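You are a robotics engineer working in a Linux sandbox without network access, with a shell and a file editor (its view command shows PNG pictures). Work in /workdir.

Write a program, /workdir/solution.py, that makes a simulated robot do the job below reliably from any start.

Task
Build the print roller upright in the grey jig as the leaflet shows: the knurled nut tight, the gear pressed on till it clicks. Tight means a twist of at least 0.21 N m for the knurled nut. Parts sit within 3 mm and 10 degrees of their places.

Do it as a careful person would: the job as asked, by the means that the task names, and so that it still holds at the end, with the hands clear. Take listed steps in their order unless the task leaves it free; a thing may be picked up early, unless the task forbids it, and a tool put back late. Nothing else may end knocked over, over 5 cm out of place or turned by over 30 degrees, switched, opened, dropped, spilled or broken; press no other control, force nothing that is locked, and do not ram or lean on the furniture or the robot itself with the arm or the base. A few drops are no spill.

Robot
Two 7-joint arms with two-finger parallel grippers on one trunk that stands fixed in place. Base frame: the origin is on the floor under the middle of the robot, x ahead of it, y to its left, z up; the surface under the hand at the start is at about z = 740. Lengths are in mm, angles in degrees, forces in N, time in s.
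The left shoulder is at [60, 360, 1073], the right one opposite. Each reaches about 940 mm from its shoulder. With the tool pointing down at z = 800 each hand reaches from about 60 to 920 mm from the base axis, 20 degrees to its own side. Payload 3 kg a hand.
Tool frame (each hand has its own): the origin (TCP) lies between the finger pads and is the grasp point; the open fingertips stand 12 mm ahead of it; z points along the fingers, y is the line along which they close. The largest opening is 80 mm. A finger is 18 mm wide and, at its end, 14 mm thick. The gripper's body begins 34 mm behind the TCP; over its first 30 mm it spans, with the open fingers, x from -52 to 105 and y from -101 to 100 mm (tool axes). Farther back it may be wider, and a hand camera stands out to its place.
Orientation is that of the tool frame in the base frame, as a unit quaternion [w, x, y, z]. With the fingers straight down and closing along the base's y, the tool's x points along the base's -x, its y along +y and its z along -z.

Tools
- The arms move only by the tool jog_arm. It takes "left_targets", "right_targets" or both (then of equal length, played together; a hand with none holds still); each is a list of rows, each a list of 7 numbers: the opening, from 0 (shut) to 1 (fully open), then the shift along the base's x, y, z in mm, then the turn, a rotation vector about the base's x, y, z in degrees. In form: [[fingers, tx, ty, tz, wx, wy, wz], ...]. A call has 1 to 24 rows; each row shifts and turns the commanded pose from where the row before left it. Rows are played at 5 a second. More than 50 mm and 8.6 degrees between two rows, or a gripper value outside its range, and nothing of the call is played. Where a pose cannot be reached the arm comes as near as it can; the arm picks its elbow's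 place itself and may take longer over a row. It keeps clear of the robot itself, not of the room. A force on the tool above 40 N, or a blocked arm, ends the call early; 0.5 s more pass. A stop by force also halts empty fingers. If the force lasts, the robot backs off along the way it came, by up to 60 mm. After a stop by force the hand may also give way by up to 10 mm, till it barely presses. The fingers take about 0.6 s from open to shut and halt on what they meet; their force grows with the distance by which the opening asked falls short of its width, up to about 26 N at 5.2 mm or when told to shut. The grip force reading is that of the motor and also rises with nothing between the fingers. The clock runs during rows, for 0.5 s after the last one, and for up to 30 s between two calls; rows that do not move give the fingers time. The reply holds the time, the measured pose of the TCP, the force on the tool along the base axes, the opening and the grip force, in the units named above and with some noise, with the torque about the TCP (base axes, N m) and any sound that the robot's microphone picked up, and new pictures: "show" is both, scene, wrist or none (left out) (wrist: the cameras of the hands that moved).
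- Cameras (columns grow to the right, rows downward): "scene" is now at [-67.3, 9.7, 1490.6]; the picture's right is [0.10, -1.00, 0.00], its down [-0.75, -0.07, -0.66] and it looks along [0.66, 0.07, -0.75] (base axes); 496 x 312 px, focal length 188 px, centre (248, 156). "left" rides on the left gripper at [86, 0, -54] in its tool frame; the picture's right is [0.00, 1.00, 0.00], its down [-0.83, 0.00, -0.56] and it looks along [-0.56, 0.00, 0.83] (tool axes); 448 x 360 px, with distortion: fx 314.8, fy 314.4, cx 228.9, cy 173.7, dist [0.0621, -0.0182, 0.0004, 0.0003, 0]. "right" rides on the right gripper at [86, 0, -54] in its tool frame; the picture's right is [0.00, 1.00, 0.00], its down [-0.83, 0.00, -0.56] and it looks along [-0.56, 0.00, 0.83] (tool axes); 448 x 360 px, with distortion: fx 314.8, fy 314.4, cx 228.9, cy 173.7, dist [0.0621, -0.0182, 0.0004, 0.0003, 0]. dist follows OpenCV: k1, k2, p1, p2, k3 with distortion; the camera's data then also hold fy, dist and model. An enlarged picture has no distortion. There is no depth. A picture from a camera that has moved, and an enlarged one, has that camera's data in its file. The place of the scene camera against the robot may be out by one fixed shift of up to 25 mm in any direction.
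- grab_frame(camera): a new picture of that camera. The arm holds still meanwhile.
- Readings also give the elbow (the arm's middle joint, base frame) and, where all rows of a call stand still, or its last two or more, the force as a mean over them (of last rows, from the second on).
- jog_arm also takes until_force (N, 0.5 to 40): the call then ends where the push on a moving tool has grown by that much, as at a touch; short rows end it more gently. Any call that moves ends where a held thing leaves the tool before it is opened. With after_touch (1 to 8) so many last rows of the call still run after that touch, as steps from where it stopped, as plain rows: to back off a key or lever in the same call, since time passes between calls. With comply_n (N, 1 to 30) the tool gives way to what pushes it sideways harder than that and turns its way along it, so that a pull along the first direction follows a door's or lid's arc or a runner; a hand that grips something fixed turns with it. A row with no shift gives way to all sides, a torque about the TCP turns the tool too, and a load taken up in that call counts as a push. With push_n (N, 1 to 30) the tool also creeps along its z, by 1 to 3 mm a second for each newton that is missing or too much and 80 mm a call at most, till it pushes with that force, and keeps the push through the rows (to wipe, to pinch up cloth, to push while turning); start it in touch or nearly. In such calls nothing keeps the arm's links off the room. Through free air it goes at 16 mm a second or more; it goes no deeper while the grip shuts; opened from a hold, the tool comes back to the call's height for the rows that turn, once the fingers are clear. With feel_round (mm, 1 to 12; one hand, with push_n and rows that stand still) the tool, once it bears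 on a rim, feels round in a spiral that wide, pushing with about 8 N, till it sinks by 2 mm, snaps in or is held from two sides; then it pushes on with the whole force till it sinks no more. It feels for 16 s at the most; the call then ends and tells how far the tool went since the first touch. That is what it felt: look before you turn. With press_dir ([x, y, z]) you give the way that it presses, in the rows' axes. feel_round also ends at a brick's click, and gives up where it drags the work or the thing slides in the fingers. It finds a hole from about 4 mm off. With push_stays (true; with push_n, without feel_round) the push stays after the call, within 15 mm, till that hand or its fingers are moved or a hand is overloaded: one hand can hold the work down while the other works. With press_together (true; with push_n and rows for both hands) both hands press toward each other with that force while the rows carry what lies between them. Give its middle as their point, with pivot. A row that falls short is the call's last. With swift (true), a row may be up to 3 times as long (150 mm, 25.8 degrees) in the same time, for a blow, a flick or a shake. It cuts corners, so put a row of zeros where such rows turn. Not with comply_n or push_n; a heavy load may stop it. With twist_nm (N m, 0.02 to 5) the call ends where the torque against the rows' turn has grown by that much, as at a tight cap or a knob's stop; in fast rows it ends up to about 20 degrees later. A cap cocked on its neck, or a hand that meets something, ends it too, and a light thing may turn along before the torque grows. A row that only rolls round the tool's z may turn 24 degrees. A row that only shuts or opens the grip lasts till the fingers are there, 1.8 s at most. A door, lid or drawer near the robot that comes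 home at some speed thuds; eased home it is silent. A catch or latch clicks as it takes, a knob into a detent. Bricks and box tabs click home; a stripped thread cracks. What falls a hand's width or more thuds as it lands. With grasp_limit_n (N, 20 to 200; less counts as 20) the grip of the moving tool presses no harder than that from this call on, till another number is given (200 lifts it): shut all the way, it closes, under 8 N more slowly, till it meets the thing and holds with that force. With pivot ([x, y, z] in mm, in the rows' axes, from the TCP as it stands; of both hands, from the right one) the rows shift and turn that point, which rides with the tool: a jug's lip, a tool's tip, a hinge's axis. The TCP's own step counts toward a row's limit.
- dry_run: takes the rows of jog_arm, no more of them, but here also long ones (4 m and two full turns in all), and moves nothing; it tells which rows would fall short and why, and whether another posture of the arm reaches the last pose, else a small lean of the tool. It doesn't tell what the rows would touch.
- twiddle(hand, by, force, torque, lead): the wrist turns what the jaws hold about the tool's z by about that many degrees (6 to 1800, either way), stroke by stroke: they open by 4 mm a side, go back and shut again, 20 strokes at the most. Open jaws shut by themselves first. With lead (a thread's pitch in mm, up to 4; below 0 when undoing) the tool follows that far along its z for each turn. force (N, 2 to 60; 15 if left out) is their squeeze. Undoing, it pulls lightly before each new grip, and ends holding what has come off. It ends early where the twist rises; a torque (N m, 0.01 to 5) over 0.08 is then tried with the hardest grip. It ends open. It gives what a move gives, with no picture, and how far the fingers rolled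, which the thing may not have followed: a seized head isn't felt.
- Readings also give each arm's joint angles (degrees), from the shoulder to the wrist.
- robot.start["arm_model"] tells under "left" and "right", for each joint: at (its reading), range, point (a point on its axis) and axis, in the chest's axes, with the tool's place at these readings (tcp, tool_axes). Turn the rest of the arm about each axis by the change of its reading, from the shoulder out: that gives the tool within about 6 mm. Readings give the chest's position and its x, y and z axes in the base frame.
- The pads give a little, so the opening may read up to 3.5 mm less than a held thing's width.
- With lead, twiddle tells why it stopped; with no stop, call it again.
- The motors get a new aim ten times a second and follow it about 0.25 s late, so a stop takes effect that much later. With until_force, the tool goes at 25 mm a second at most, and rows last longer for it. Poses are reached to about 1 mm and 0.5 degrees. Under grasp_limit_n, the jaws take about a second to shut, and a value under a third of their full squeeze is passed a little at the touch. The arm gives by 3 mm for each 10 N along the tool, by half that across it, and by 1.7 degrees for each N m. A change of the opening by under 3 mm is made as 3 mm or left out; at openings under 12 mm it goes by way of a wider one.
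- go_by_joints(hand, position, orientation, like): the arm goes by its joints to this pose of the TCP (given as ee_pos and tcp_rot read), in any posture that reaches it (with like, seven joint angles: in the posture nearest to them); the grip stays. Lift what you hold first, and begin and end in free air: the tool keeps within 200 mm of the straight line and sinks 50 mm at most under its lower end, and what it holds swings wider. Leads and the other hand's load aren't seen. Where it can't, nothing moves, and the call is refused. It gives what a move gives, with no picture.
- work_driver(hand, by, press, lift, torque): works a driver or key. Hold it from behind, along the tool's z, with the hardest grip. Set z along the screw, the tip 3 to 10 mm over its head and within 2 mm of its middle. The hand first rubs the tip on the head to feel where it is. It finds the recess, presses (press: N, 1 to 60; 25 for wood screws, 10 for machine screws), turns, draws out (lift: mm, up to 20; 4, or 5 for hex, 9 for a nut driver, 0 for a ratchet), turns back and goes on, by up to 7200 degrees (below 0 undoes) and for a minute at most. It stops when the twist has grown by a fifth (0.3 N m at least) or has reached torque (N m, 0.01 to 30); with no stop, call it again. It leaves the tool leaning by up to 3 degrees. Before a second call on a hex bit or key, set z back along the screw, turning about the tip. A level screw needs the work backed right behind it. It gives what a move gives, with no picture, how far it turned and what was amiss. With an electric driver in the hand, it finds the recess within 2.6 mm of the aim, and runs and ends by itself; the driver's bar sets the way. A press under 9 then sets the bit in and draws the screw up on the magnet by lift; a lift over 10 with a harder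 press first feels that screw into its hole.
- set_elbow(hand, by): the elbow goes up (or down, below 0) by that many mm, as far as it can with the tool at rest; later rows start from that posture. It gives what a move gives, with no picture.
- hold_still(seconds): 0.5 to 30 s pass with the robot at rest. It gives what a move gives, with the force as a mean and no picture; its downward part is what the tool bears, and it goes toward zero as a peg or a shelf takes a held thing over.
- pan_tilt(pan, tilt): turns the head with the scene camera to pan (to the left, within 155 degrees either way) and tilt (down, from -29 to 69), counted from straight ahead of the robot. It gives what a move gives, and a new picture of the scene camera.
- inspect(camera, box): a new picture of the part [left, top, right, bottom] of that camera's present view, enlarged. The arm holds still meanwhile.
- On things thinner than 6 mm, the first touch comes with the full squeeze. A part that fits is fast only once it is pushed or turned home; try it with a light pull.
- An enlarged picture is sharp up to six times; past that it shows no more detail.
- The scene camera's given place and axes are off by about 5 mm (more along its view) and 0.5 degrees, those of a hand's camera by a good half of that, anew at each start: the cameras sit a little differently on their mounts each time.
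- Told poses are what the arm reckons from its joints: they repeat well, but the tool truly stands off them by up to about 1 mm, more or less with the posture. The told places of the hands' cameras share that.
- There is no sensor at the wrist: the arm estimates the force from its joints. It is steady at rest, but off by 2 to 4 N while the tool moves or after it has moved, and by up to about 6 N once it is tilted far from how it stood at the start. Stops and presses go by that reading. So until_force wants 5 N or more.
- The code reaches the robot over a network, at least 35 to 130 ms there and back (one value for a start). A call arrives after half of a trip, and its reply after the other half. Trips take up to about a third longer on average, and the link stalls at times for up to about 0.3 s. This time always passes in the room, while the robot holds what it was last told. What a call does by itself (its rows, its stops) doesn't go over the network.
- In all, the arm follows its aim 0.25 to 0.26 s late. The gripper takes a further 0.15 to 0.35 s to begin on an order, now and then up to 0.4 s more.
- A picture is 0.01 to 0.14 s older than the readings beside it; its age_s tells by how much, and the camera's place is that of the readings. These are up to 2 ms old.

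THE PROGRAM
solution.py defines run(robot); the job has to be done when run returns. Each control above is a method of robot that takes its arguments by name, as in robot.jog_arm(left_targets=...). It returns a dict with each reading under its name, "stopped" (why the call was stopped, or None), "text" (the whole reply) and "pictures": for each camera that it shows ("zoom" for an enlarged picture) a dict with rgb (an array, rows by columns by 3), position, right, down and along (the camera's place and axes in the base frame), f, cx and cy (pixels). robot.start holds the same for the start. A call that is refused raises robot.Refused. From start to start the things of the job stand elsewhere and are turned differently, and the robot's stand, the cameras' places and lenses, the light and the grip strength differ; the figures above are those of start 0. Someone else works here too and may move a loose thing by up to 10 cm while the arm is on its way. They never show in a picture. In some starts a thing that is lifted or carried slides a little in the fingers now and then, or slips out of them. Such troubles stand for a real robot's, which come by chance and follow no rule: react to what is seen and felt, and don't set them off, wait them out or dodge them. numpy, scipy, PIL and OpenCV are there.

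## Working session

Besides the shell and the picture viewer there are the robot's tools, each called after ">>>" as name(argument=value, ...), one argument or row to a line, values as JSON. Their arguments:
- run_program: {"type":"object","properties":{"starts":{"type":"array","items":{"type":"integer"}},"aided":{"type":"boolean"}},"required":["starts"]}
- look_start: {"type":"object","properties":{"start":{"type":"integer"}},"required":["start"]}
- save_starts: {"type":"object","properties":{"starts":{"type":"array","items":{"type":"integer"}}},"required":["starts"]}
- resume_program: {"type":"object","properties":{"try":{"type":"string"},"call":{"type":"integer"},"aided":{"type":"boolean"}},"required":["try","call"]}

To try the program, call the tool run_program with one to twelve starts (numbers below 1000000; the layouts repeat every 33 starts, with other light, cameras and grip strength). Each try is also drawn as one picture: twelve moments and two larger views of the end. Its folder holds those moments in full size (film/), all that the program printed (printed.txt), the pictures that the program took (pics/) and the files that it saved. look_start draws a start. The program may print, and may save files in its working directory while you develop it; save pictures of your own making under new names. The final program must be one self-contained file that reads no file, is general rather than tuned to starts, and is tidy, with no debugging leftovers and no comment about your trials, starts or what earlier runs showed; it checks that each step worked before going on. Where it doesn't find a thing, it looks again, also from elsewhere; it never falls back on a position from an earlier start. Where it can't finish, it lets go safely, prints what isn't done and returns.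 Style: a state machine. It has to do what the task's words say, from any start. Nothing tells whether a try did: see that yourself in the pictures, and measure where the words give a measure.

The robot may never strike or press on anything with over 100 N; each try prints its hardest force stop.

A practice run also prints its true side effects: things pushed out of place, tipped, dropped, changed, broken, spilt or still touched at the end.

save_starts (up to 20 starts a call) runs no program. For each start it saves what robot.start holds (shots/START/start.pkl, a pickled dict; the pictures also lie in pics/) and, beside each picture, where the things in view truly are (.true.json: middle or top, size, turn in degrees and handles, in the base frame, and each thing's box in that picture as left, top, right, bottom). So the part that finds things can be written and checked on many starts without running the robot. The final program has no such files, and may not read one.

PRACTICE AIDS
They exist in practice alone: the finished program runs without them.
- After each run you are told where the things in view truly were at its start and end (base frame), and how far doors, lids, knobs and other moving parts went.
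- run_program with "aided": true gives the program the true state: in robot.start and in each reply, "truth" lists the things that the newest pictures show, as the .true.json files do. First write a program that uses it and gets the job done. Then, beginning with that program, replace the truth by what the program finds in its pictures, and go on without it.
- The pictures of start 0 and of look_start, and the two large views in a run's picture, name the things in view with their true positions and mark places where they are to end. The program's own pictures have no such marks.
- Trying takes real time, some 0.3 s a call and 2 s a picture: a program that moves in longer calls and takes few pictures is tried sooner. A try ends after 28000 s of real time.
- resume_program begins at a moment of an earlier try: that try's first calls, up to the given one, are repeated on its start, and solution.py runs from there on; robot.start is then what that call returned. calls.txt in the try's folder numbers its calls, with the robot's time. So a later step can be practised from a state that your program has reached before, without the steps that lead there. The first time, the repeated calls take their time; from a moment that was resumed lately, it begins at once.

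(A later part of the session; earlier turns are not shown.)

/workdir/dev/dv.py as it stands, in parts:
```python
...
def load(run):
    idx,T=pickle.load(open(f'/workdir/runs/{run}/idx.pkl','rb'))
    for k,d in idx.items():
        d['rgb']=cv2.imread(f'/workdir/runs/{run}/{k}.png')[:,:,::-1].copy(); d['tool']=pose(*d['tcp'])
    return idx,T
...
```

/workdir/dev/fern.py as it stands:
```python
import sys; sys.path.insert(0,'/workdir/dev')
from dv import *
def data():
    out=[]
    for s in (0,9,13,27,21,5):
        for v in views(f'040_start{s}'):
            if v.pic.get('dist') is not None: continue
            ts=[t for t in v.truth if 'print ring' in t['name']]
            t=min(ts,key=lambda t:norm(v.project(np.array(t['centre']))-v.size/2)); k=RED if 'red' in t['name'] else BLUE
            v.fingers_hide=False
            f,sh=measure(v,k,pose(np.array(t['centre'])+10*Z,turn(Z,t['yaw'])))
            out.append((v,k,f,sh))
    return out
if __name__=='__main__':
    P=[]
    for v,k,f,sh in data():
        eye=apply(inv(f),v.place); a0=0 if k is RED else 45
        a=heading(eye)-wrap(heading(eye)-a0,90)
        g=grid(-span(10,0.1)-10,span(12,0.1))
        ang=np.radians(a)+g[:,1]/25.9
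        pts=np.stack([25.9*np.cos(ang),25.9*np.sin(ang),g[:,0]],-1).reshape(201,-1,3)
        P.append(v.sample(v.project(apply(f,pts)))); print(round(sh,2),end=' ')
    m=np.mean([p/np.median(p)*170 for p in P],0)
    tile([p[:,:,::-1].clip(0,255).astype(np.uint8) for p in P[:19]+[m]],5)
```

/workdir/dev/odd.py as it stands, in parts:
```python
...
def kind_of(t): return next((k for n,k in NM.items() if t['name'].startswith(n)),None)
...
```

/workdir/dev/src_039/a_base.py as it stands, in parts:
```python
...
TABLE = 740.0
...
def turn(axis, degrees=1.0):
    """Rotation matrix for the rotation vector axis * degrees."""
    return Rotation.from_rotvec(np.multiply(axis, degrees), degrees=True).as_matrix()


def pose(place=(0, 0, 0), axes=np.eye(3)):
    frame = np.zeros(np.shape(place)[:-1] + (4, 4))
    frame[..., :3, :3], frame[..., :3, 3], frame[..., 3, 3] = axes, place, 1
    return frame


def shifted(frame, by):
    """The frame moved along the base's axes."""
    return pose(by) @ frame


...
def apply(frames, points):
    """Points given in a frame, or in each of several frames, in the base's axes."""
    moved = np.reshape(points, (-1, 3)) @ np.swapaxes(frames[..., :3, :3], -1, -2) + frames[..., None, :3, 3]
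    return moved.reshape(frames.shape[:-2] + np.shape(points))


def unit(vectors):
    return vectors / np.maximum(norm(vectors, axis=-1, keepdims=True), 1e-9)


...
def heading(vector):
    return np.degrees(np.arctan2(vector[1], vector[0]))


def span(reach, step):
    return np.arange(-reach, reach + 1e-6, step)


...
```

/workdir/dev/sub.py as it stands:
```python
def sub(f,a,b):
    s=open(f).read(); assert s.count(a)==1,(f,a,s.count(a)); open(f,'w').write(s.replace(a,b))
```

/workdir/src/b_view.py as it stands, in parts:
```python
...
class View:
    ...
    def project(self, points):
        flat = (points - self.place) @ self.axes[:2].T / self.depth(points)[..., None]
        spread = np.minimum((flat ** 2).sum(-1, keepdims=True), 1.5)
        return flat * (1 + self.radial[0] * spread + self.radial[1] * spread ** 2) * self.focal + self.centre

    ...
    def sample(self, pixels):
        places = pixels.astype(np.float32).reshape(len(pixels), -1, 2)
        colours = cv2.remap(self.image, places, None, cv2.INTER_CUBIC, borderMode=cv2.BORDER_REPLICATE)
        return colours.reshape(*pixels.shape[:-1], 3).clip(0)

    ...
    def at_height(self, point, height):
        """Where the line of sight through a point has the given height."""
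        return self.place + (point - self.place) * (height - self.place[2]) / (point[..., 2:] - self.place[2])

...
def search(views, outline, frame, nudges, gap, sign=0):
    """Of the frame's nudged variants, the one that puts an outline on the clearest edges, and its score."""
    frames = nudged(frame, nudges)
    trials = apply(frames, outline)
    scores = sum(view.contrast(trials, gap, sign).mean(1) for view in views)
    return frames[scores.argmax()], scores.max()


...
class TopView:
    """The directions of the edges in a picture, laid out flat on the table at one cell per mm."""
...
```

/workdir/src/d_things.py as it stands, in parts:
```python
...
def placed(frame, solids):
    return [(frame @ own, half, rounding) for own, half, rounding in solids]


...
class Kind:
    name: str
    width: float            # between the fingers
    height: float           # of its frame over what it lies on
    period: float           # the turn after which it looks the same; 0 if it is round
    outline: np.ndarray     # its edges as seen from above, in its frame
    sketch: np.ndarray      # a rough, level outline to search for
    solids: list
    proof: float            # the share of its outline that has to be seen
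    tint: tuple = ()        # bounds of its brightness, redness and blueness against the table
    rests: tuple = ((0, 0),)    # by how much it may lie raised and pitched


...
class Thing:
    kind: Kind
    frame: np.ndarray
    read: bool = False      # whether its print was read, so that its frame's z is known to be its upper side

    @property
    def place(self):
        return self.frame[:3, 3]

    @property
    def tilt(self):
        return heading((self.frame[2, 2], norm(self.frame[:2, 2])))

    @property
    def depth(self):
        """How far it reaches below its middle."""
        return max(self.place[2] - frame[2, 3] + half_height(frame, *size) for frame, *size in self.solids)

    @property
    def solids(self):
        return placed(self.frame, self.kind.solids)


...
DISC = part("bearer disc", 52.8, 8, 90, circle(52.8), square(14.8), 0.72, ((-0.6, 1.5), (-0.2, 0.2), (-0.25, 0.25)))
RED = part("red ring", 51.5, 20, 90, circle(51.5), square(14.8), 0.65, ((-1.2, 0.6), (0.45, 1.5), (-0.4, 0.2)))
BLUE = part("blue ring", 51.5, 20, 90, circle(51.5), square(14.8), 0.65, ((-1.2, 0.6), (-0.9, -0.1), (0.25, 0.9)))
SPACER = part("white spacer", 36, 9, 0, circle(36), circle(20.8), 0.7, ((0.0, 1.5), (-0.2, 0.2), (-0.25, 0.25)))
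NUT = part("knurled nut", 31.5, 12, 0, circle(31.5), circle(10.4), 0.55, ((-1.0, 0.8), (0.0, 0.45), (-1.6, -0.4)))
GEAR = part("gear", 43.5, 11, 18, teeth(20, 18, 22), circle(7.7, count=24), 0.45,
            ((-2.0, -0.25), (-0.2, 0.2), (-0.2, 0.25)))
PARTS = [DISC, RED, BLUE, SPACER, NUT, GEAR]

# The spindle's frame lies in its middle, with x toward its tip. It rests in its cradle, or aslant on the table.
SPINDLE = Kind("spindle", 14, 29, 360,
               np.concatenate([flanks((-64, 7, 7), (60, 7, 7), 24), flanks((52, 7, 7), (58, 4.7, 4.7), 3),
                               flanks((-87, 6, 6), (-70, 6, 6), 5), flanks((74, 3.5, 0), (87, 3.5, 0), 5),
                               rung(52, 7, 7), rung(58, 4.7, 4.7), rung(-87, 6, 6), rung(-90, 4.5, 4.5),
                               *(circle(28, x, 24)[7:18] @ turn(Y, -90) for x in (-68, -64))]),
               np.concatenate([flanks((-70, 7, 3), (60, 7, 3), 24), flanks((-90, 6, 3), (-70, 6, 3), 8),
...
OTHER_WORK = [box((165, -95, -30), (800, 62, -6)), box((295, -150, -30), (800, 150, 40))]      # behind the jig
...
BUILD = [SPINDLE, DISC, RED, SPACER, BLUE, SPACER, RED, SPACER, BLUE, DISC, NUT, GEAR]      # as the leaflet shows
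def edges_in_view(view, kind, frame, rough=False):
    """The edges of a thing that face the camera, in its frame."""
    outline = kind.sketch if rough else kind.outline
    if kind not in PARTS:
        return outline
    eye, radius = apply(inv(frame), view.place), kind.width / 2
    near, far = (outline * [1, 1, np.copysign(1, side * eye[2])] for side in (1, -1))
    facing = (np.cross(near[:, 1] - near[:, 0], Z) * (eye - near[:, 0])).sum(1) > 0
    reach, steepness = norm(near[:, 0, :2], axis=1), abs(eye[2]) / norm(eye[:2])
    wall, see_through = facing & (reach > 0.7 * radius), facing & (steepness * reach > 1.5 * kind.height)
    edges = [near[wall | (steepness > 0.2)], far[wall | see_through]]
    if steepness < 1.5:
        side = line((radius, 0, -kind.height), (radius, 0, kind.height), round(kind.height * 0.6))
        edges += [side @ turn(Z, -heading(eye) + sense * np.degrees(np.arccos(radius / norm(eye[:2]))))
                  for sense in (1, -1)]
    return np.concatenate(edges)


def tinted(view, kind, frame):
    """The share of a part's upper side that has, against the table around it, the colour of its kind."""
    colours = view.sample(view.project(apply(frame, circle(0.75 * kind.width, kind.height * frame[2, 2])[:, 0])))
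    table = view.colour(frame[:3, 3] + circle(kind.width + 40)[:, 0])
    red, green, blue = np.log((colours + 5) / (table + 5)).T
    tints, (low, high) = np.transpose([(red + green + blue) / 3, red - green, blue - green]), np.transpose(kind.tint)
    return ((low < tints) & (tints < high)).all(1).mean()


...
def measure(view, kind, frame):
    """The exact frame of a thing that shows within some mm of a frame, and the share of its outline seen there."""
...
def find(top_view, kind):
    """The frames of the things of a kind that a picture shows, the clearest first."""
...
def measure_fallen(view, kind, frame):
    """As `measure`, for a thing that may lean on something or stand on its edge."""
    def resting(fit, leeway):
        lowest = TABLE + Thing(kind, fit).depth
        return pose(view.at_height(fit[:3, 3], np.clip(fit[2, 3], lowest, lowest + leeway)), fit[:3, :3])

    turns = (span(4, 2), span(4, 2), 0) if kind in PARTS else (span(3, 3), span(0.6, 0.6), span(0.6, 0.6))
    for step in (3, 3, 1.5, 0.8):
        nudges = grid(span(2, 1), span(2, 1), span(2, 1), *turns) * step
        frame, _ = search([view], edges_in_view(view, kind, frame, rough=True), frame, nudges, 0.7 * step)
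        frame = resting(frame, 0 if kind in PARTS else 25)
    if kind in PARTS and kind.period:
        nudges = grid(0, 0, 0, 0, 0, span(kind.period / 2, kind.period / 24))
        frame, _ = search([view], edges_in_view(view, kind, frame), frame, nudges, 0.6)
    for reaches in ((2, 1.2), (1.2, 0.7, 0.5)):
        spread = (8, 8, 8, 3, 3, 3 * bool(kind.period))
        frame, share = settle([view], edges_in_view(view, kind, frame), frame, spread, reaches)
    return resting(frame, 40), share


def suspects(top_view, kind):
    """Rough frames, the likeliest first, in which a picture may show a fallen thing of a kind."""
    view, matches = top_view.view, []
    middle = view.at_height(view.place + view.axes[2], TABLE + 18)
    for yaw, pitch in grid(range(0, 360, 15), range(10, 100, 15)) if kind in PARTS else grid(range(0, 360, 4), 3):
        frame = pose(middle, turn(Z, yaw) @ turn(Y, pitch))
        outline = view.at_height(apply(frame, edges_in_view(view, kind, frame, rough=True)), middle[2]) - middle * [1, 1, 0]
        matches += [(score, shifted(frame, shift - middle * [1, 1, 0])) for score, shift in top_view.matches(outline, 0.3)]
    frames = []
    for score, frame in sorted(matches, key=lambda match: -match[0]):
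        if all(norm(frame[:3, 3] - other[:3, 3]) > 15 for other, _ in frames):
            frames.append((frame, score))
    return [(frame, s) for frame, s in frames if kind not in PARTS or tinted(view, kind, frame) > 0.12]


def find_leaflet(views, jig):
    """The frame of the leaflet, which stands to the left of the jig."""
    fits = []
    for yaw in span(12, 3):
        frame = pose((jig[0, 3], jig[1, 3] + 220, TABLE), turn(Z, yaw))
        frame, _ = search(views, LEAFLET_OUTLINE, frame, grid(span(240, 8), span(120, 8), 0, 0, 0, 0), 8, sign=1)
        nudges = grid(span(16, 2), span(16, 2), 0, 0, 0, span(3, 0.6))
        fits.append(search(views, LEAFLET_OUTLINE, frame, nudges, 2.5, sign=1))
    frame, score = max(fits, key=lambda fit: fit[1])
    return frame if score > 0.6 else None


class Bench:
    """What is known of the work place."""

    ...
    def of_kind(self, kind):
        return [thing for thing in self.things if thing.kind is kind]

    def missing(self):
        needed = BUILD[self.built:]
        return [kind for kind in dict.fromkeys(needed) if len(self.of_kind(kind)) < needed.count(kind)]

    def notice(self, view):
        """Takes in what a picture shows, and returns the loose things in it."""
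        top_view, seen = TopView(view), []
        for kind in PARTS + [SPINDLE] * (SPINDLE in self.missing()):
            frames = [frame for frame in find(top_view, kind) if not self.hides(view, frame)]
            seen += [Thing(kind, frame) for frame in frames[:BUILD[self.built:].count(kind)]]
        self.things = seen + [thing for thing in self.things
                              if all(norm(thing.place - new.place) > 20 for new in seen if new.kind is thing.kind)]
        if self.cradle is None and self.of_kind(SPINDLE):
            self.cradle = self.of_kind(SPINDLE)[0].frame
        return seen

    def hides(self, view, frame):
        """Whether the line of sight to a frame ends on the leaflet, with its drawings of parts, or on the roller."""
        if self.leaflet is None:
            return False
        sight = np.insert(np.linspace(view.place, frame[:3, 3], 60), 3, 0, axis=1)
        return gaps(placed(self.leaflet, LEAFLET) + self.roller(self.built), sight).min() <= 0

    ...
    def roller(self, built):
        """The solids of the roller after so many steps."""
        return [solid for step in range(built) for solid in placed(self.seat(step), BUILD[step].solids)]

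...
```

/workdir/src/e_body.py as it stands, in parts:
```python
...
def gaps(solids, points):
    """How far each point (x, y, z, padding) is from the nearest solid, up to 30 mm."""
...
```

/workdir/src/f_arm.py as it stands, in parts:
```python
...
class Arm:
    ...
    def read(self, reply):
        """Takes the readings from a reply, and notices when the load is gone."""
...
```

View /workdir/dev/a.png

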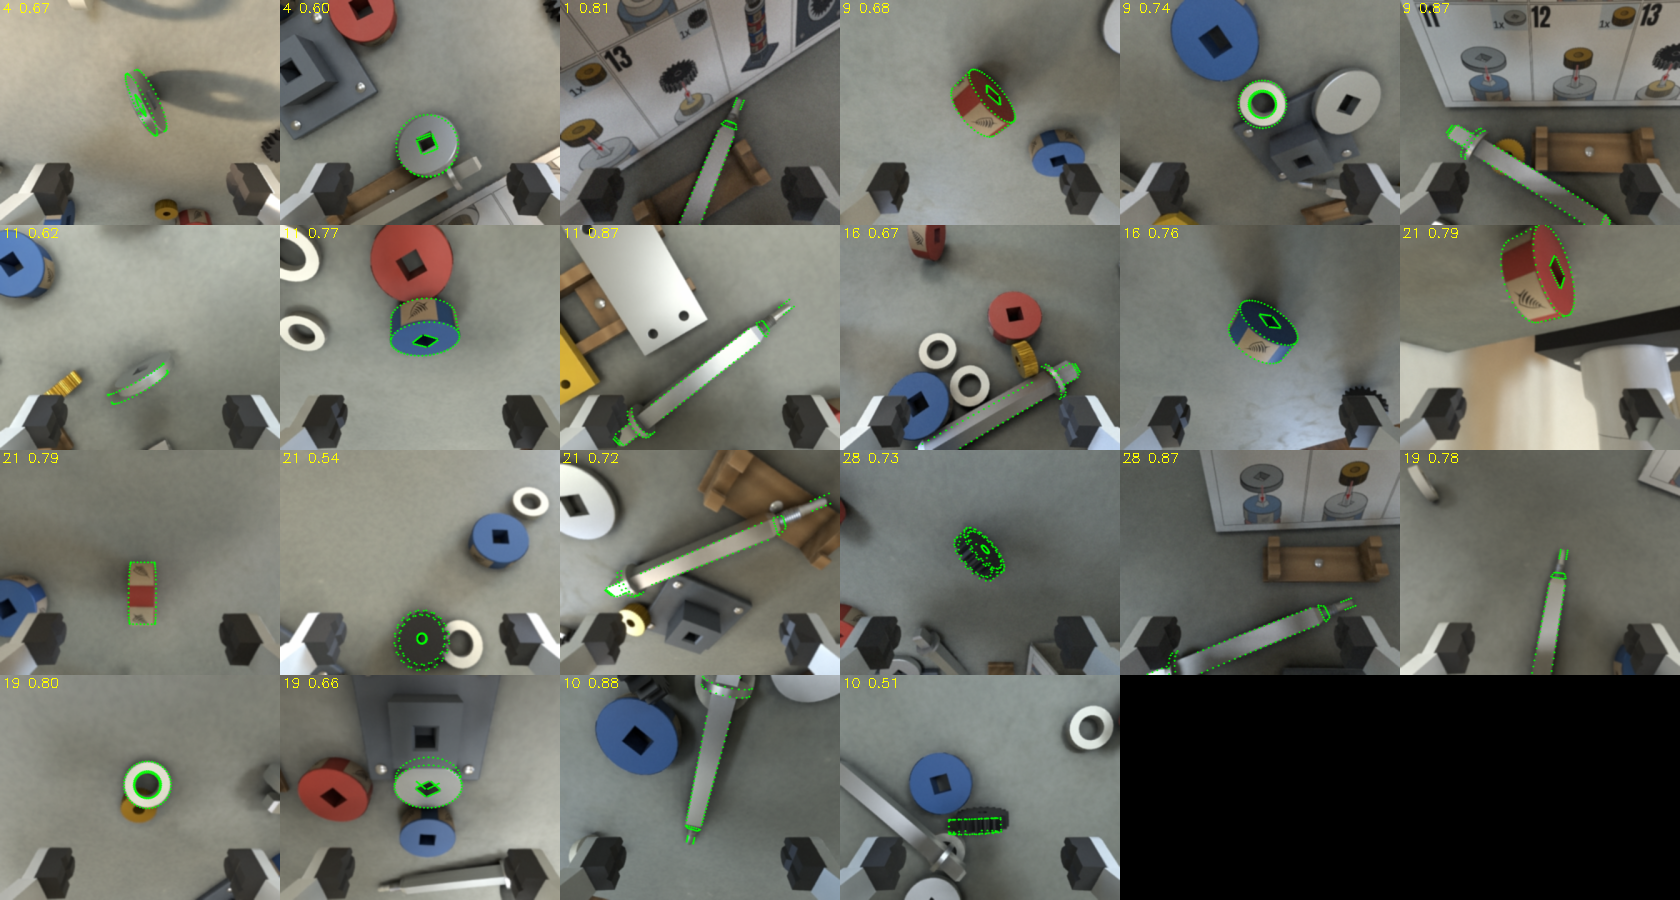

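```bash
cd /workdir && python - <<'E'
import sys; sys.path.insert(0,'dev')
from sub import sub
import numpy as np
S=[[(44,156),(70,135)],[(52,92),(74,133),(115,161),(153,117),(167,68)],[(65,83),(84,120),(115,143)],[(87,78),(103,106),(127,126)],[(108,67),(120,92),(142,108)],[(126,56),(135,77),(152,91)],[(141,52),(147,70),(160,78)],[(155,62),(190,35)]]
print([[ (round((x-32)/2),round((y-18)/2)) for x,y in s] for s in S])
f='src/d_things.py'
sub(f,'''    outline = kind.sketch if rough else kind.outline
    if kind not in PARTS:
        return outline
    eye, radius = apply(inv(frame), view.place), kind.width / 2
''','''    if kind not in PARTS:
        return kind.outline
    outline, eye, radius = kind.sketch if rough else kind.outline, apply(inv(frame), view.place), kind.width / 2
''')
sub(f,'frame = resting(frame, 0 if kind in PARTS else 25)','frame = resting(frame, 0 if kind in PARTS else 10)')
sub(f,'''PARTS = [DISC, RED, BLUE, SPACER, NUT, GEAR]
''','''PARTS = [DISC, RED, BLUE, SPACER, NUT, GEAR]

# The strokes of a fern on a ring's rim as the leaflet shows it: x, y, x, y, ... in fifths of a mm, y downward.
FERN = ((6, 69, 19, 58), (10, 37, 21, 58, 42, 72, 60, 50, 68, 25), (16, 32, 26, 51, 42, 62), (28, 30, 36, 44, 48, 54),
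        (38, 24, 44, 37, 55, 45), (47, 19, 52, 30, 60, 36), (54, 17, 58, 26, 64, 30), (62, 22, 79, 8))
''')
sub(f,'''def find_leaflet(''','''def fern_match(view, frame):
    """How well (up to 1) a ring's rim shows a fern that is the right way up in the ring's frame."""
    rim = turn(Z, heading(apply(inv(frame), view.place)) + np.degrees(span(32, 0.2)[:, None] / 25.9)) @ X * 25.9
    unrolled = view.sample(view.project(apply(frame, rim - span(10, 0.2)[:, None, None] * Z))).max(-1)
    fern = cv2.polylines(np.ones((82, 86), np.float32), [np.int32(xy).reshape(-1, 2) for xy in FERN], False, 0, 3)
    return cv2.matchTemplate(unrolled, cv2.GaussianBlur(fern, (0, 0), 1.5), cv2.TM_CCOEFF_NORMED).max()


def find_leaflet(''')
sub('dev/fern.py',"f,sh=measure(v,k,pose(np.array(t['centre'])+10*Z,turn(Z,t['yaw'])))","f,sh=measure_fallen(v,k,pose(np.array(t['centre'])+[3,-3,0],turn(Z,t['yaw'])))")
E
cd dev; cat > t11.py <<'E'
import fern,odd
from dv import *
F=pose(axes=turn(X,180)); o=[]
for v,k,f,sh in fern.data():
    el=np.degrees(np.arcsin(unit(v.place-f[:3,3])@f[:3,2]))
    o.append((round(el),f'{k.name[0]} el{el:.0f} d{norm(v.place-f[:3,3]):.0f} s{sh:.2f} t{Thing(k,f).tilt:.0f} {fern_match(v,f):.2f} {fern_match(v,f@F):.2f}'))
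o=[b for a,b in sorted(o)]
for i in range(0,len(o),4): print(' | '.join(o[i:i+4]))
S=pickle.load(open('sus0.pkl','rb'))+pickle.load(open('sus5.pkl','rb')); D={}
for r,i,f0 in S:
    if r not in D: D={r:odd.data(r)[1]}
    v=D[r][i]; k=odd.kind_of(v.t)
    if f0 is not None and 'ring' in k.name:
        f,s=measure_fallen(v,k,f0); print(f'{k.name[0]} s{s:.2f} {fern_match(v,f):.2f} {fern_match(v,f@F):.2f}',end=' | ')
E
python t11.py
```

```text
[[(6, 69), (19, 58)], [(10, 37), (21, 58), (42, 72), (60, 50), (68, 25)], [(16, 32), (26, 51), (42, 62)], [(28, 30), (36, 44), (48, 54)], [(38, 24), (44, 37), (55, 45)], [(47, 19), (52, 30), (60, 36)], [(54, 17), (58, 26), (64, 30)], [(62, 22), (79, 8)]]
b el29 d117 s0.91 t1 0.67 0.40 | b el29 d218 s0.94 t1 0.67 0.42 | b el29 d219 s0.91 t1 0.63 0.42 | b el29 d317 s0.90 t1 0.65 0.41
b el30 d119 s0.90 t0 0.74 0.48 | b el30 d125 s0.88 t1 0.69 0.43 | b el30 d213 s0.89 t2 0.65 0.42 | b el30 d216 s0.95 t1 0.74 0.45
b el30 d222 s0.79 t1 0.72 0.45 | b el30 d223 s0.97 t1 0.73 0.44 | b el30 d314 s0.91 t1 0.73 0.46 | r el30 d126 s0.88 t1 0.72 0.41
r el30 d214 s0.92 t1 0.68 0.41 | r el30 d217 s0.92 t1 0.70 0.47 | r el30 d223 s0.95 t1 0.68 0.41 | r el30 d226 s0.93 t0 0.73 0.46
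r el30 d310 s0.82 t1 0.66 0.40 | r el30 d315 s0.96 t0 0.72 0.44 | r el30 d322 s0.89 t0 0.74 0.45 | b el31 d118 s0.92 t1 0.69 0.43
b el31 d119 s0.98 t1 0.68 0.40 | b el31 d122 s0.91 t1 0.71 0.44 | r el31 d119 s0.95 t1 0.71 0.47 | r el31 d216 s0.94 t0 0.65 0.37
r el31 d311 s0.83 t1 0.67 0.41 | r el31 d313 s0.86 t0 0.74 0.45 | r el31 d313 s0.87 t0 0.74 0.45 | r el31 d320 s0.81 t1 0.70 0.42
r el31 d320 s0.83 t0 0.72 0.43 | b el32 d217 s0.90 t0 0.70 0.44 | b el32 d315 s0.78 t0 0.70 0.44 | r el32 d215 s0.85 t0 0.71 0.42
r el32 d217 s0.84 t0 0.72 0.44 | r el32 d317 s0.90 t0 0.73 0.45 | b el44 d266 s0.96 t1 0.72 0.46 | r el44 d188 s0.87 t1 0.71 0.46
r el44 d267 s0.93 t1 0.67 0.42 | b el45 d122 s0.90 t2 0.65 0.48 | b el45 d259 s0.93 t1 0.70 0.45 | b el45 d261 s0.92 t1 0.69 0.46
r el45 d259 s0.94 t1 0.67 0.42 | r el54 d189 s0.98 t2 0.63 0.45 | b el56 d125 s0.88 t1 0.60 0.42 | b el56 d251 s0.89 t1 0.70 0.49
b el57 d182 s0.85 t2 0.74 0.50 | b el57 d244 s0.95 t1 0.75 0.46 | r el57 d186 s0.90 t1 0.72 0.48 | r el57 d244 s0.88 t1 0.72 0.45
b s0.95 0.77 0.49 | r s0.93 0.78 0.50 | r s0.91 0.51 0.78 | b s0.78 0.78 0.51 | r s0.86 0.78 0.51 | r s0.38 0.36 0.40 | r s0.83 0.78 0.51 | r s0.67 0.76 0.50 | b s0.96 0.77 0.56 | r s0.96 0.49 0.77 | r s0.70 0.47 0.74 | b s0.76 0.49 0.75 | r s0.64 0.75 0.51 | r s0.86 0.77 0.53 | r s0.71 0.67 0.47 | r s0.89 0.51 0.80 | r s0.81 0.76 0.51 | 
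```

```bash
cd /workdir/runs; grep -h -B1 "slipped" 03[4-9]_start*/log.txt | grep -v "^--" | cut -c1-230 | sed -e "s/'like.*}, *{/../" -e "s/'orientation.*\]} {/ /" | awk '{ $1=""; print }' | cut -c1-170 | grep -v "^ [0-9]*s !! travel" | head -70; cat 03[4-9]_start*/printed.txt | sort | uniq -c | sort -rn | head -40 | cut -c1-150
```

```text
 942s go_by_joints {'hand': 'left', 'position': [698.5463398552491, 36.85559956482092, 964.0992477017569], 'orientation': [np.float64(-0.0009144228609019458), np.float64(
 496s go_by_joints {'hand': 'left', 'position': [765.2603852033726, 17.97585615856201, 966.9999679735814], 'orientation': [np.float64(-0.24225335869805623), np.float64(-0
 87s go_by_joints {'hand': 'left', 'position': [600.3589660643639, -54.246578129535024, 826.1010287758484], 'orientation': [np.float64(0.020079691116483993), np.float64(0
 154s jog_arm {'until_force': 8} {'stopped': 'stopped in row 7 (left hand): the held thing left the tool'} [650.6, -104.3, 803.6] [1.0, 0.5, -0.4] [0.13, 0.01, 0.1]
 154s !! feel the blue ring slipped out of the fingers
 957s go_by_joints {'hand': 'left', 'position': [698.5121592154062, 36.594204533936136, 963.3999978896088], 'orientation': [np.float64(0.0023498896524711665), np.float64(
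 75s jog_arm {'until_force': 8} {'stopped': 'stopped in row 5 (left hand): the held thing left the tool'} [399.2, 21.0, 809.0] [0.6, -0.1, 1.2] [0.11, 0.15, 0.12]
 75s !! feel the white spacer slipped out of the fingers
 475s go_by_joints {'hand': 'left', 'position': [647.1764624937134, 81.017184423721, 966.6003159607651], 'orientation': [np.float64(-0.24110024198757302), np.float64(0.66
 496s go_by_joints {'hand': 'left', 'position': [604.5820130238261, 6.471047510590779, 825.5999999999997], 'orientation': [np.float64(-0.05697160672930569), np.float64(0.
 874s go_by_joints {'hand': 'left', 'position': [646.8432109558994, 83.23374405787854, 963.4055668858326], 'orientation': [np.float64(-0.0014096082483318775), np.float64(
 827s go_by_joints {'hand': 'left', 'position': [648.3646539515729, 38.66940701891167, 963.9997100129302], 'orientation': [np.float64(0.0003918446813892792), np.float64(0
 163s go_by_joints {'hand': 'left', 'position': [646.7056380272334, 246.23991673042065, 967.100211728409], 'orientation': [np.float64(-0.24106869340072076), np.float64(0.
 188s go_by_joints {'hand': 'left', 'position': [715.5836284010426, 233.25109293617186, 966.1998071596557], 'orientation': [np.float64(-0.24130240671261455), np.float64(0
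     32 The print roller is built.
      6 pick: the blue ring slipped out of the fingers
      5 approach: the red ring isn't where it was
      4 mount: the gear slipped out of the fingers
      3 pick: the red ring slipped out of the fingers
      3 pick: the fingers closed to 0 mm, not on the white spacer
      2 set_aside: the left arm was stopped: stopped in row 1 (left hand): the force on the tool passed its limit at 40 N (the readings are from after
      2 set_aside: the blue ring slipped out of the fingers
      2 pick: the white spacer slipped out of the fingers
      2 pick: the fingers don't get down beside the white spacer
      2 pick: the fingers closed to 0 mm, not on the red ring
      2 pick: the fingers closed to 0 mm, not on the blue ring
      2 pick: the fingers closed to 0 mm, not on the bearer disc
      2 pick: the bearer disc slipped out of the fingers
      2 mount: the bearer disc slipped out of the fingers
      2 mount: it found no way there; nothing moved
      2 approach: the white spacer isn't where it was
      1 set_aside: the white spacer slipped out of the fingers
      1 set_aside: the right arm was stopped: stopped in row 1 (right hand): the force on the tool passed its limit at 40 N (the readings are from aft
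      1 set_aside: the red ring slipped out of the fingers
      1 pick: the left arm was stopped: stopped in row 1 (left hand): the force on the tool passed its limit at 40 N (the readings are from after the 
      1 pick: the left arm was stopped: stopped in row 1 (left hand): the arm was blocked (forearm on something outside); the commanded pose is now th
      1 pick: the knurled nut slipped out of the fingers
      1 pick: the fingers don't get down beside the gear
      1 pick: the fingers closed to 0 mm, not on the knurled nut
      1 mount: the white spacer doesn't sit well in the fingers
      1 mount: the red ring slipped out of the fingers
      1 mount: the blue ring slipped out of the fingers
      1 approach: the gear isn't where it was
      1 Not found: red ring
      1 Not done: red ring, white spacer, blue ring, bearer disc, knurled nut, gear
```

```bash
cd /workdir/runs; python - <<'E'
import glob,re,numpy as np
for f in sorted(glob.glob('03[0-9]_start*/log.txt')):
    L=open(f).read().splitlines(); jig=None; tg=0
    for i,l in enumerate(L):
        if ' socket ' in l: jig=np.array(re.search(r'\[(.*?)\]',l).group(1).split(),float)
        if ' grip ' in l: tg=int(l.split()[1][:-1])
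        if 'left the tool' in l and '!!' not in l:
            p=np.array(eval(re.findall(r'\} (\[.*?\])',l)[-1]))
            print(f[:11],l.split()[2][:3],'dt',int(l.split()[1][:-1])-tg,(p-jig*[1,1,0]).round(),L[i+1].split('the ')[1][:10], 'thud' in l,end=' | ')
E
```

```text
037_start0/ go_ dt 6 [ -88. -110.  942.] gear slipp True | Traceback (most recent call last):
  File "<stdin>", line 9, in <module>
IndexError: list index out of range
```

```bash
cd /workdir/runs; python - <<'E'
import glob,re,numpy as np
for f in sorted(glob.glob('03[0-9]_start*/log.txt')):
    L=open(f).read().splitlines(); jig=None; tg=0
    for i,l in enumerate(L):
        if ' socket ' in l: jig=np.array(re.search(r'\[(.*?)\]',l).group(1).split(),float)
        if ' grip ' in l: tg=int(l.split()[1][:-1]); w=l.split()[3]
        if 'left the tool' in l and '!!' not in l:
            p=np.array(eval(re.findall(r'\} (\[.*?\])',l)[-1]))
            print(f[:11],l.split()[2][:3],'dt',int(l.split()[1][:-1])-tg,(p-jig*[1,1,0]).round(),w, 'thud' in l)
E
```

```text
037_start0/ go_ dt 6 [ -88. -110.  942.] 42.9 True
037_start13 jog dt 1 [ 78. -76. 816.] 50.8 False
037_start13 go_ dt 4 [ -14. -131.  945.] 50.8 True
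037_start23 jog dt 1 [-312.   43.  821.] 31.2 False
038_start12 go_ dt 3 [ -11. -104.  822.] 50.9 False
038_start12 jog dt 8 [-115. -240.  804.] 51.1 False
038_start12 jog dt 1 [-182.  134.  813.] 50.9 False
038_start12 jog dt 1 [-117.  -11.  804.] 52.6 False
038_start5/ jog dt 2 [-135.  132.  821.] 34.3 False
038_start5/ jog dt 2 [-116.  -89.  826.] 52.4 False
038_start5/ go_ dt 5 [-108. -130.  917.] 42.8 True
038_start7/ jog dt 1 [-122.   11.  807.] 50.6 False
038_start9/ jog dt 7 [-316. -164.  809.] 34.7 False
038_start9/ jog dt 2 [-117.  -66.  819.] 50.8 False
038_start9/ go_ dt 3 [ -69. -103.  962.] 50.8 True
038_start9/ go_ dt 4 [  -3. -159.  828.] 51.1 False
038_start9/ go_ dt 6 [-96. -17. 907.] 42.8 True
039_start16 jog dt 2 [-320. -213.  827.] 50.8 False
039_start17 jog dt 1 [ 96. -86. 802.] 50.8 False
039_start17 jog dt 2 [-127.   18.  822.] 50.6 False
039_start17 jog dt 1 [-326.    0.  807.] 34.7 False
039_start17 jog dt 1 [-89. -78. 826.] 50.6 False
039_start17 go_ dt 4 [ -70. -101.  960.] 43.0 True
039_start20 jog dt 2 [-394.    4.  827.] 50.8 False
039_start21 go_ dt 5 [-85. -26. 874.] 52.5 True
039_start21 go_ dt 5 [ -2.  -2. 968.] 52.5 True
```

```bash
cd /workdir && python - <<'E'
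import sys; sys.path.insert(0,'dev')
from sub import sub
f='src/d_things.py'
s=open(f).read()
a=s.index('def suspects'); b=s.index('def fern_match')
s=s[:a]+'''def suspects(top_view, kind):
    """Rough frames, the likeliest first, in which a picture may show a fallen thing of a kind."""
    view, matches, frames = top_view.view, [], []
    middle = view.at_height(view.place + view.axes[2], TABLE + 18)
    for yaw, pitch in grid(range(0, 360, 15), range(10, 100, 15)) if kind in PARTS else grid(range(0, 360, 4), 3):
        frame, centred = pose(middle, turn(Z, yaw) @ turn(Y, pitch)), middle * [-1, -1, 0]
        outline = view.at_height(apply(frame, edges_in_view(view, kind, frame, rough=True)), middle[2]) + centred
        matches += [(score, shifted(frame, centred + shift)) for score, shift in top_view.matches(outline, 0.33)]
    for _, frame in sorted(matches, key=lambda match: -match[0]):
        if all(norm(frame[:3, 3] - other[:3, 3]) > 15 for other in frames):
            frames.append(frame)
    return [frame for frame in frames if tinted(view, kind, frame) > 0.12]


def measure_again(view, thing):
    """A thing as a close view shows it; None if it isn't there any more."""
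    kind = thing.kind
    frame, share = measure(view, kind, thing.frame) if thing.lean < LEVEL else (None, 0)
    if share < 0.8:
        fallen, fallen_share = measure_fallen(view, kind, thing.frame)
        if fallen_share > max(0.62, share + 0.15) and tinted(view, kind, fallen) > (0.2 if kind in RINGS else 0.6):
            frame = fallen
        elif share < 0.9 * kind.proof:
            return None
    upward = thing.frame[:3, 2] if kind in RINGS else Z
    return Thing(kind, frame if frame[:3, 2] @ upward > -0.2 else frame @ FLIP, thing.read)


'''+s[b:]
open(f,'w').write(s)
sub(f,'''PARTS = [DISC, RED, BLUE, SPACER, NUT, GEAR]
''','''PARTS, RINGS = [DISC, RED, BLUE, SPACER, NUT, GEAR], [RED, BLUE]
LEVEL = 5           # the tilt up to which a part lies flat
FLIP = pose(axes=turn(X, 180))
''')
sub(f,'''    @property
    def depth(self):''','''    @property
    def lean(self):
        return min(self.tilt, 180 - self.tilt)

    @property
    def depth(self):''')
sub(f,'''    """The share of a part's upper side that has, against the table around it, the colour of its kind."""
''','''    """The share of a thing's upper side that has, against the table around it, the colour of its kind."""
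''')
sub(f,"tint: tuple = ()        # bounds","tint: tuple = ((-9, 9),) * 3    # bounds")
sub(f,'''        top_view, seen = TopView(view), []
        for kind in PARTS + [SPINDLE] * (SPINDLE in self.missing()):
            frames = [frame for frame in find(top_view, kind) if not self.hides(view, frame)]
            seen += [Thing(kind, frame) for frame in frames[:BUILD[self.built:].count(kind)]]
        self.things = seen + [thing for thing in self.things
                              if all(norm(thing.place - new.place) > 20 for new in seen if new.kind is thing.kind)]
        if self.cradle is None and self.of_kind(SPINDLE):
            self.cradle = self.of_kind(SPINDLE)[0].frame
        return seen

    def hides(self, view, frame):
        """Whether the line of sight to a frame ends on the leaflet, with its drawings of parts, or on the roller."""
        if self.leaflet is None:
            return False
        sight = np.insert(np.linspace(view.place, frame[:3, 3], 60), 3, 0, axis=1)
''','''        top_view = TopView(view)
        for kind in PARTS + [SPINDLE] * (SPINDLE in self.missing()):
            frames = [frame for frame in find(top_view, kind) if not self.hides(view.place, frame[:3, 3])]
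            for frame in frames[:BUILD[self.built:].count(kind)]:
                known = [thing for thing in self.of_kind(kind) if norm(thing.place - frame[:3, 3]) < 20]
                if not any(thing.read or thing.tilt > LEVEL for thing in known):
                    self.things = [thing for thing in self.things if thing not in known] + [Thing(kind, frame)]
        if self.cradle is None and self.of_kind(SPINDLE):
            self.cradle = self.of_kind(SPINDLE)[0].frame

    def explains(self, view, place):
        """Whether what a picture shows at a place is something that is known."""
        sight = np.insert(view.at_height(place, TABLE + np.arange(0, 40, 4)[:, None]), 3, 0, axis=1)
        known = placed(self.jig, OTHER_WORK) + [solid for thing in self.things for solid in thing.solids]
        return self.hides(view.place, place) or gaps(known, sight).min() <= 0

    def hides(self, eye, place):
        """Whether the line of sight to a place ends on the leaflet, with its drawings of parts, or on the roller."""
        sight = np.insert(np.linspace(eye, place, 60), 3, 0, axis=1)
''')
sub(f,'"""Takes in what a picture shows, and returns the loose things in it."""','"""Takes in the loose things that a picture shows lying flat, unless more is known of them already."""')
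E
grep -n "lean\b" src/*.py | head -30; cat dev/off.py
```

```text
src/d_things.py:51:    def lean(self):
src/d_things.py:195:    """As `measure`, for a thing that may lean on something or stand on its edge."""
src/d_things.py:231:    frame, share = measure(view, kind, thing.frame) if thing.lean < LEVEL else (None, 0)
src/e_body.py:5:def lean(toward, degrees):
src/g_job.py:13:    tools = np.array([pose(Z * height, lean(toward, slant)) for toward, slant, height in ways])
src/g_job.py:29:    axes = lean(toward, slant)
src/g_job.py:59:               if abs(lean(downhill + aside, 0)[:, 1] @ thing.frame[:3, 2]) < 0.2]
src/g_job.py:71:    return np.array([pose(apply(thing.frame, Z * (thing.kind.height - 3)), lean(toward, slant) @ turn(X, -side * roll))
src/g_job.py:120:        self.left = Arm(robot, "left", pose((400, 280, 1100), lean(90, 0)))
src/g_job.py:121:        self.right = Arm(robot, "right", pose((400, -430, 1100), lean(180, 0)))
src/g_job.py:152:        return self.bench.jig @ pose(Z * height, turn(Z, self.bench.toward)) @ pose(-X * back, lean(0, SLANT))
src/g_job.py:245:        leans = np.array([pose(axes=lean(toward, slant)) for toward in range(0, 360, 15)])
src/g_job.py:286:        tools = np.array([bench.jig @ pose(45 * Z, lean(toward, SLANT)) @ pose(-30 * Z) for toward in sides])
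src/g_job.py:411:        return self.bench.seat(self.bench.built) @ pose(Z * (NUT.height + 2 + height), lean(0, 0))
src/g_job.py:450:        top = self.bench.seat(self.bench.built) @ pose(Z * (GEAR.height + 12), lean(0, 0))
# offline planner check on all layouts with a fake robot
from dv import *
NM={'bearer':DISC,'red print':RED,'blue print':BLUE,'white sp':SPACER,'knurled':NUT,'black dr':GEAR,'square sp':SPINDLE}
def layout(s):
    th={}
    for c in ['scene','left','right']:
        for t in json.load(open(f'/workdir/shots/{s}/pics/000_{c}.true.json'))['things']: th[(t['name'],tuple(t['centre']))]=t
    return list(th.values())
class R: 
    class Refused(Exception): pass
def setup(s):
    r=R(); r.start=pickle.load(open(f'/workdir/shots/{s}/start.pkl','rb')); j=Job(r); b=j.bench
    for t in layout(s):
        c=np.array(t['centre'])
        for n,k in NM.items():
            if t['name'].startswith(n): b.things.append(Thing(k,pose((*c[:2],TABLE+k.height),turn(Z,t['yaw']))))
        if t['name']=='leaflet': b.leaflet=nudged(pose(c,turn(Z,t['yaw'])),(0,-95,-133,0,0,0))
    b.cradle=b.of_kind(SPINDLE)[0].frame; b.jig=shifted(b.cradle,(2,-135,1))
    if b.leaflet is None: b.leaflet=shifted(b.cradle,(0,45,-29))
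    for a in(j.left,j.right): a.tool=a.rest; a.posture=a.chain.postures(a.rest[None])[0]
    j.arm=j.left
    return j
def travel(self,goal,solids):
    G[:]=[self,goal,solids]; t0=time.time(); r=self.route(goal,solids); self.posture=r[-1]; self.tool=goal; LOG.append((len(r),time.time()-t0))
Arm.travel=travel; LOG=[]; G=[]
if __name__=='__main__':
  for s in map(int,sys.argv[1:]) if sys.argv[1:] else range(33):
    j=setup(s); b=j.bench; out=[]; t0=time.time(); LOG.clear()
    try:
        sides=(90,-90,0); tools = np.array([b.jig @ pose(45 * Z, lean(toward, SLANT)) @ pose(-30 * Z) for toward in sides])
        b.toward = sides[np.argmax(j.left.rate(tools, OPEN, b.solids(), lift=130) - [0, 0.3, 3])]; out.append(f'side{b.toward}')
        for h in(110,30,110): j.go(j.left,j.over_jig(h))
        while b.built<12 and len(out)<30:
            p=next((p for p in j.plans() if p.mark>-np.inf),None)
            if p is None: raise Trouble(f'no plan {BUILD[b.built].name} {[t.place for t in b.of_kind(BUILD[b.built])]}')
            a=p.arm; k=p.thing.kind; j.go(a,shifted(p.tool,Z*HOVER)); q=a.chain.solve(p.tool[None],a.posture[None])[0]
            room=gaps(b.solids([p.thing]),padded(p.tool,hand_points(p.opening))).min()
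            if p.purpose=='slide':
                th=p.thing; pull=best_pull(th,p.tool,p.opening,b.solids([th])); out.append(f'{b.built}:SLIDE {k.name[:3]}{th.place[:2]} o{p.opening} az{heading(p.tool[:,0]):.0f} m{p.mark:.0f} j4={q[3]:.0f} {pull}'); th.frame=shifted(th.frame,pull); continue
            b.things.remove(p.thing); f=inv(p.tool)@squared(p.thing,p.tool).frame; a.load=Thing(k,nudged(f,(0,0,0,-np.degrees(np.arcsin(f[1,2])),0,0))); assert abs(a.load.frame[1,2])<0.1,a.load.frame
            d=f"[az{heading(p.tool[:,0]):.0f} l{np.degrees(np.arcsin(p.tool[2,0])):.0f} r{np.degrees(np.arcsin(-p.tool[2,1])):.0f} gap{room:.0f} j4={q[3]:.0f} m{p.mark:.0f}]"
            if p.purpose=='mount':
                seat=b.seat(b.built); free=20 if k is SPINDLE else 930+k.height-seat[2,3]
                j.go(a,shifted(seat,Z*(free+25))@inv(a.load.frame)); a.load=None; b.built+=1
                if k is SPINDLE:
                    out.append(f'spindle m{p.mark:.0f}'); a.tool=a.tool@pose((20,0,-50)); a.posture=a.chain.solve(a.tool[None],a.posture[None])[0]
                elif room<3 or q[3]<45: out.append('!'+k.name[:3]+d)
                j.go(a,j.over_jig(TIP+35,20))
            else:
                t=j.free_place(); j.go(a,shifted(t,Z*HOVER)); b.things.append(Thing(k,t@a.load.frame)); a.load=None
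                out.append(f"{b.built}:{a.side[0]}-{k.name[:3]}{p.thing.place[:2].astype(int)}"+d)
        j.withdraw()
    except Trouble as e: out.append(f'FAIL@{b.built} {e} {G[0].tool[:3,3]} {G[0].posture} -> {G[1][:3,3]} {G[1][:3,0]} {G[1][:3,2]}'); pickle.dump((G[0].posture,G[0].tool,G[1],G[2]),open(f'/tmp/fail{s}.pkl','wb'))
    print(s,f'{time.time()-t0:.0f}s',f'{max([0]+[l[1] for l in LOG]):.1f}',' '.join(out),flush=True)
```

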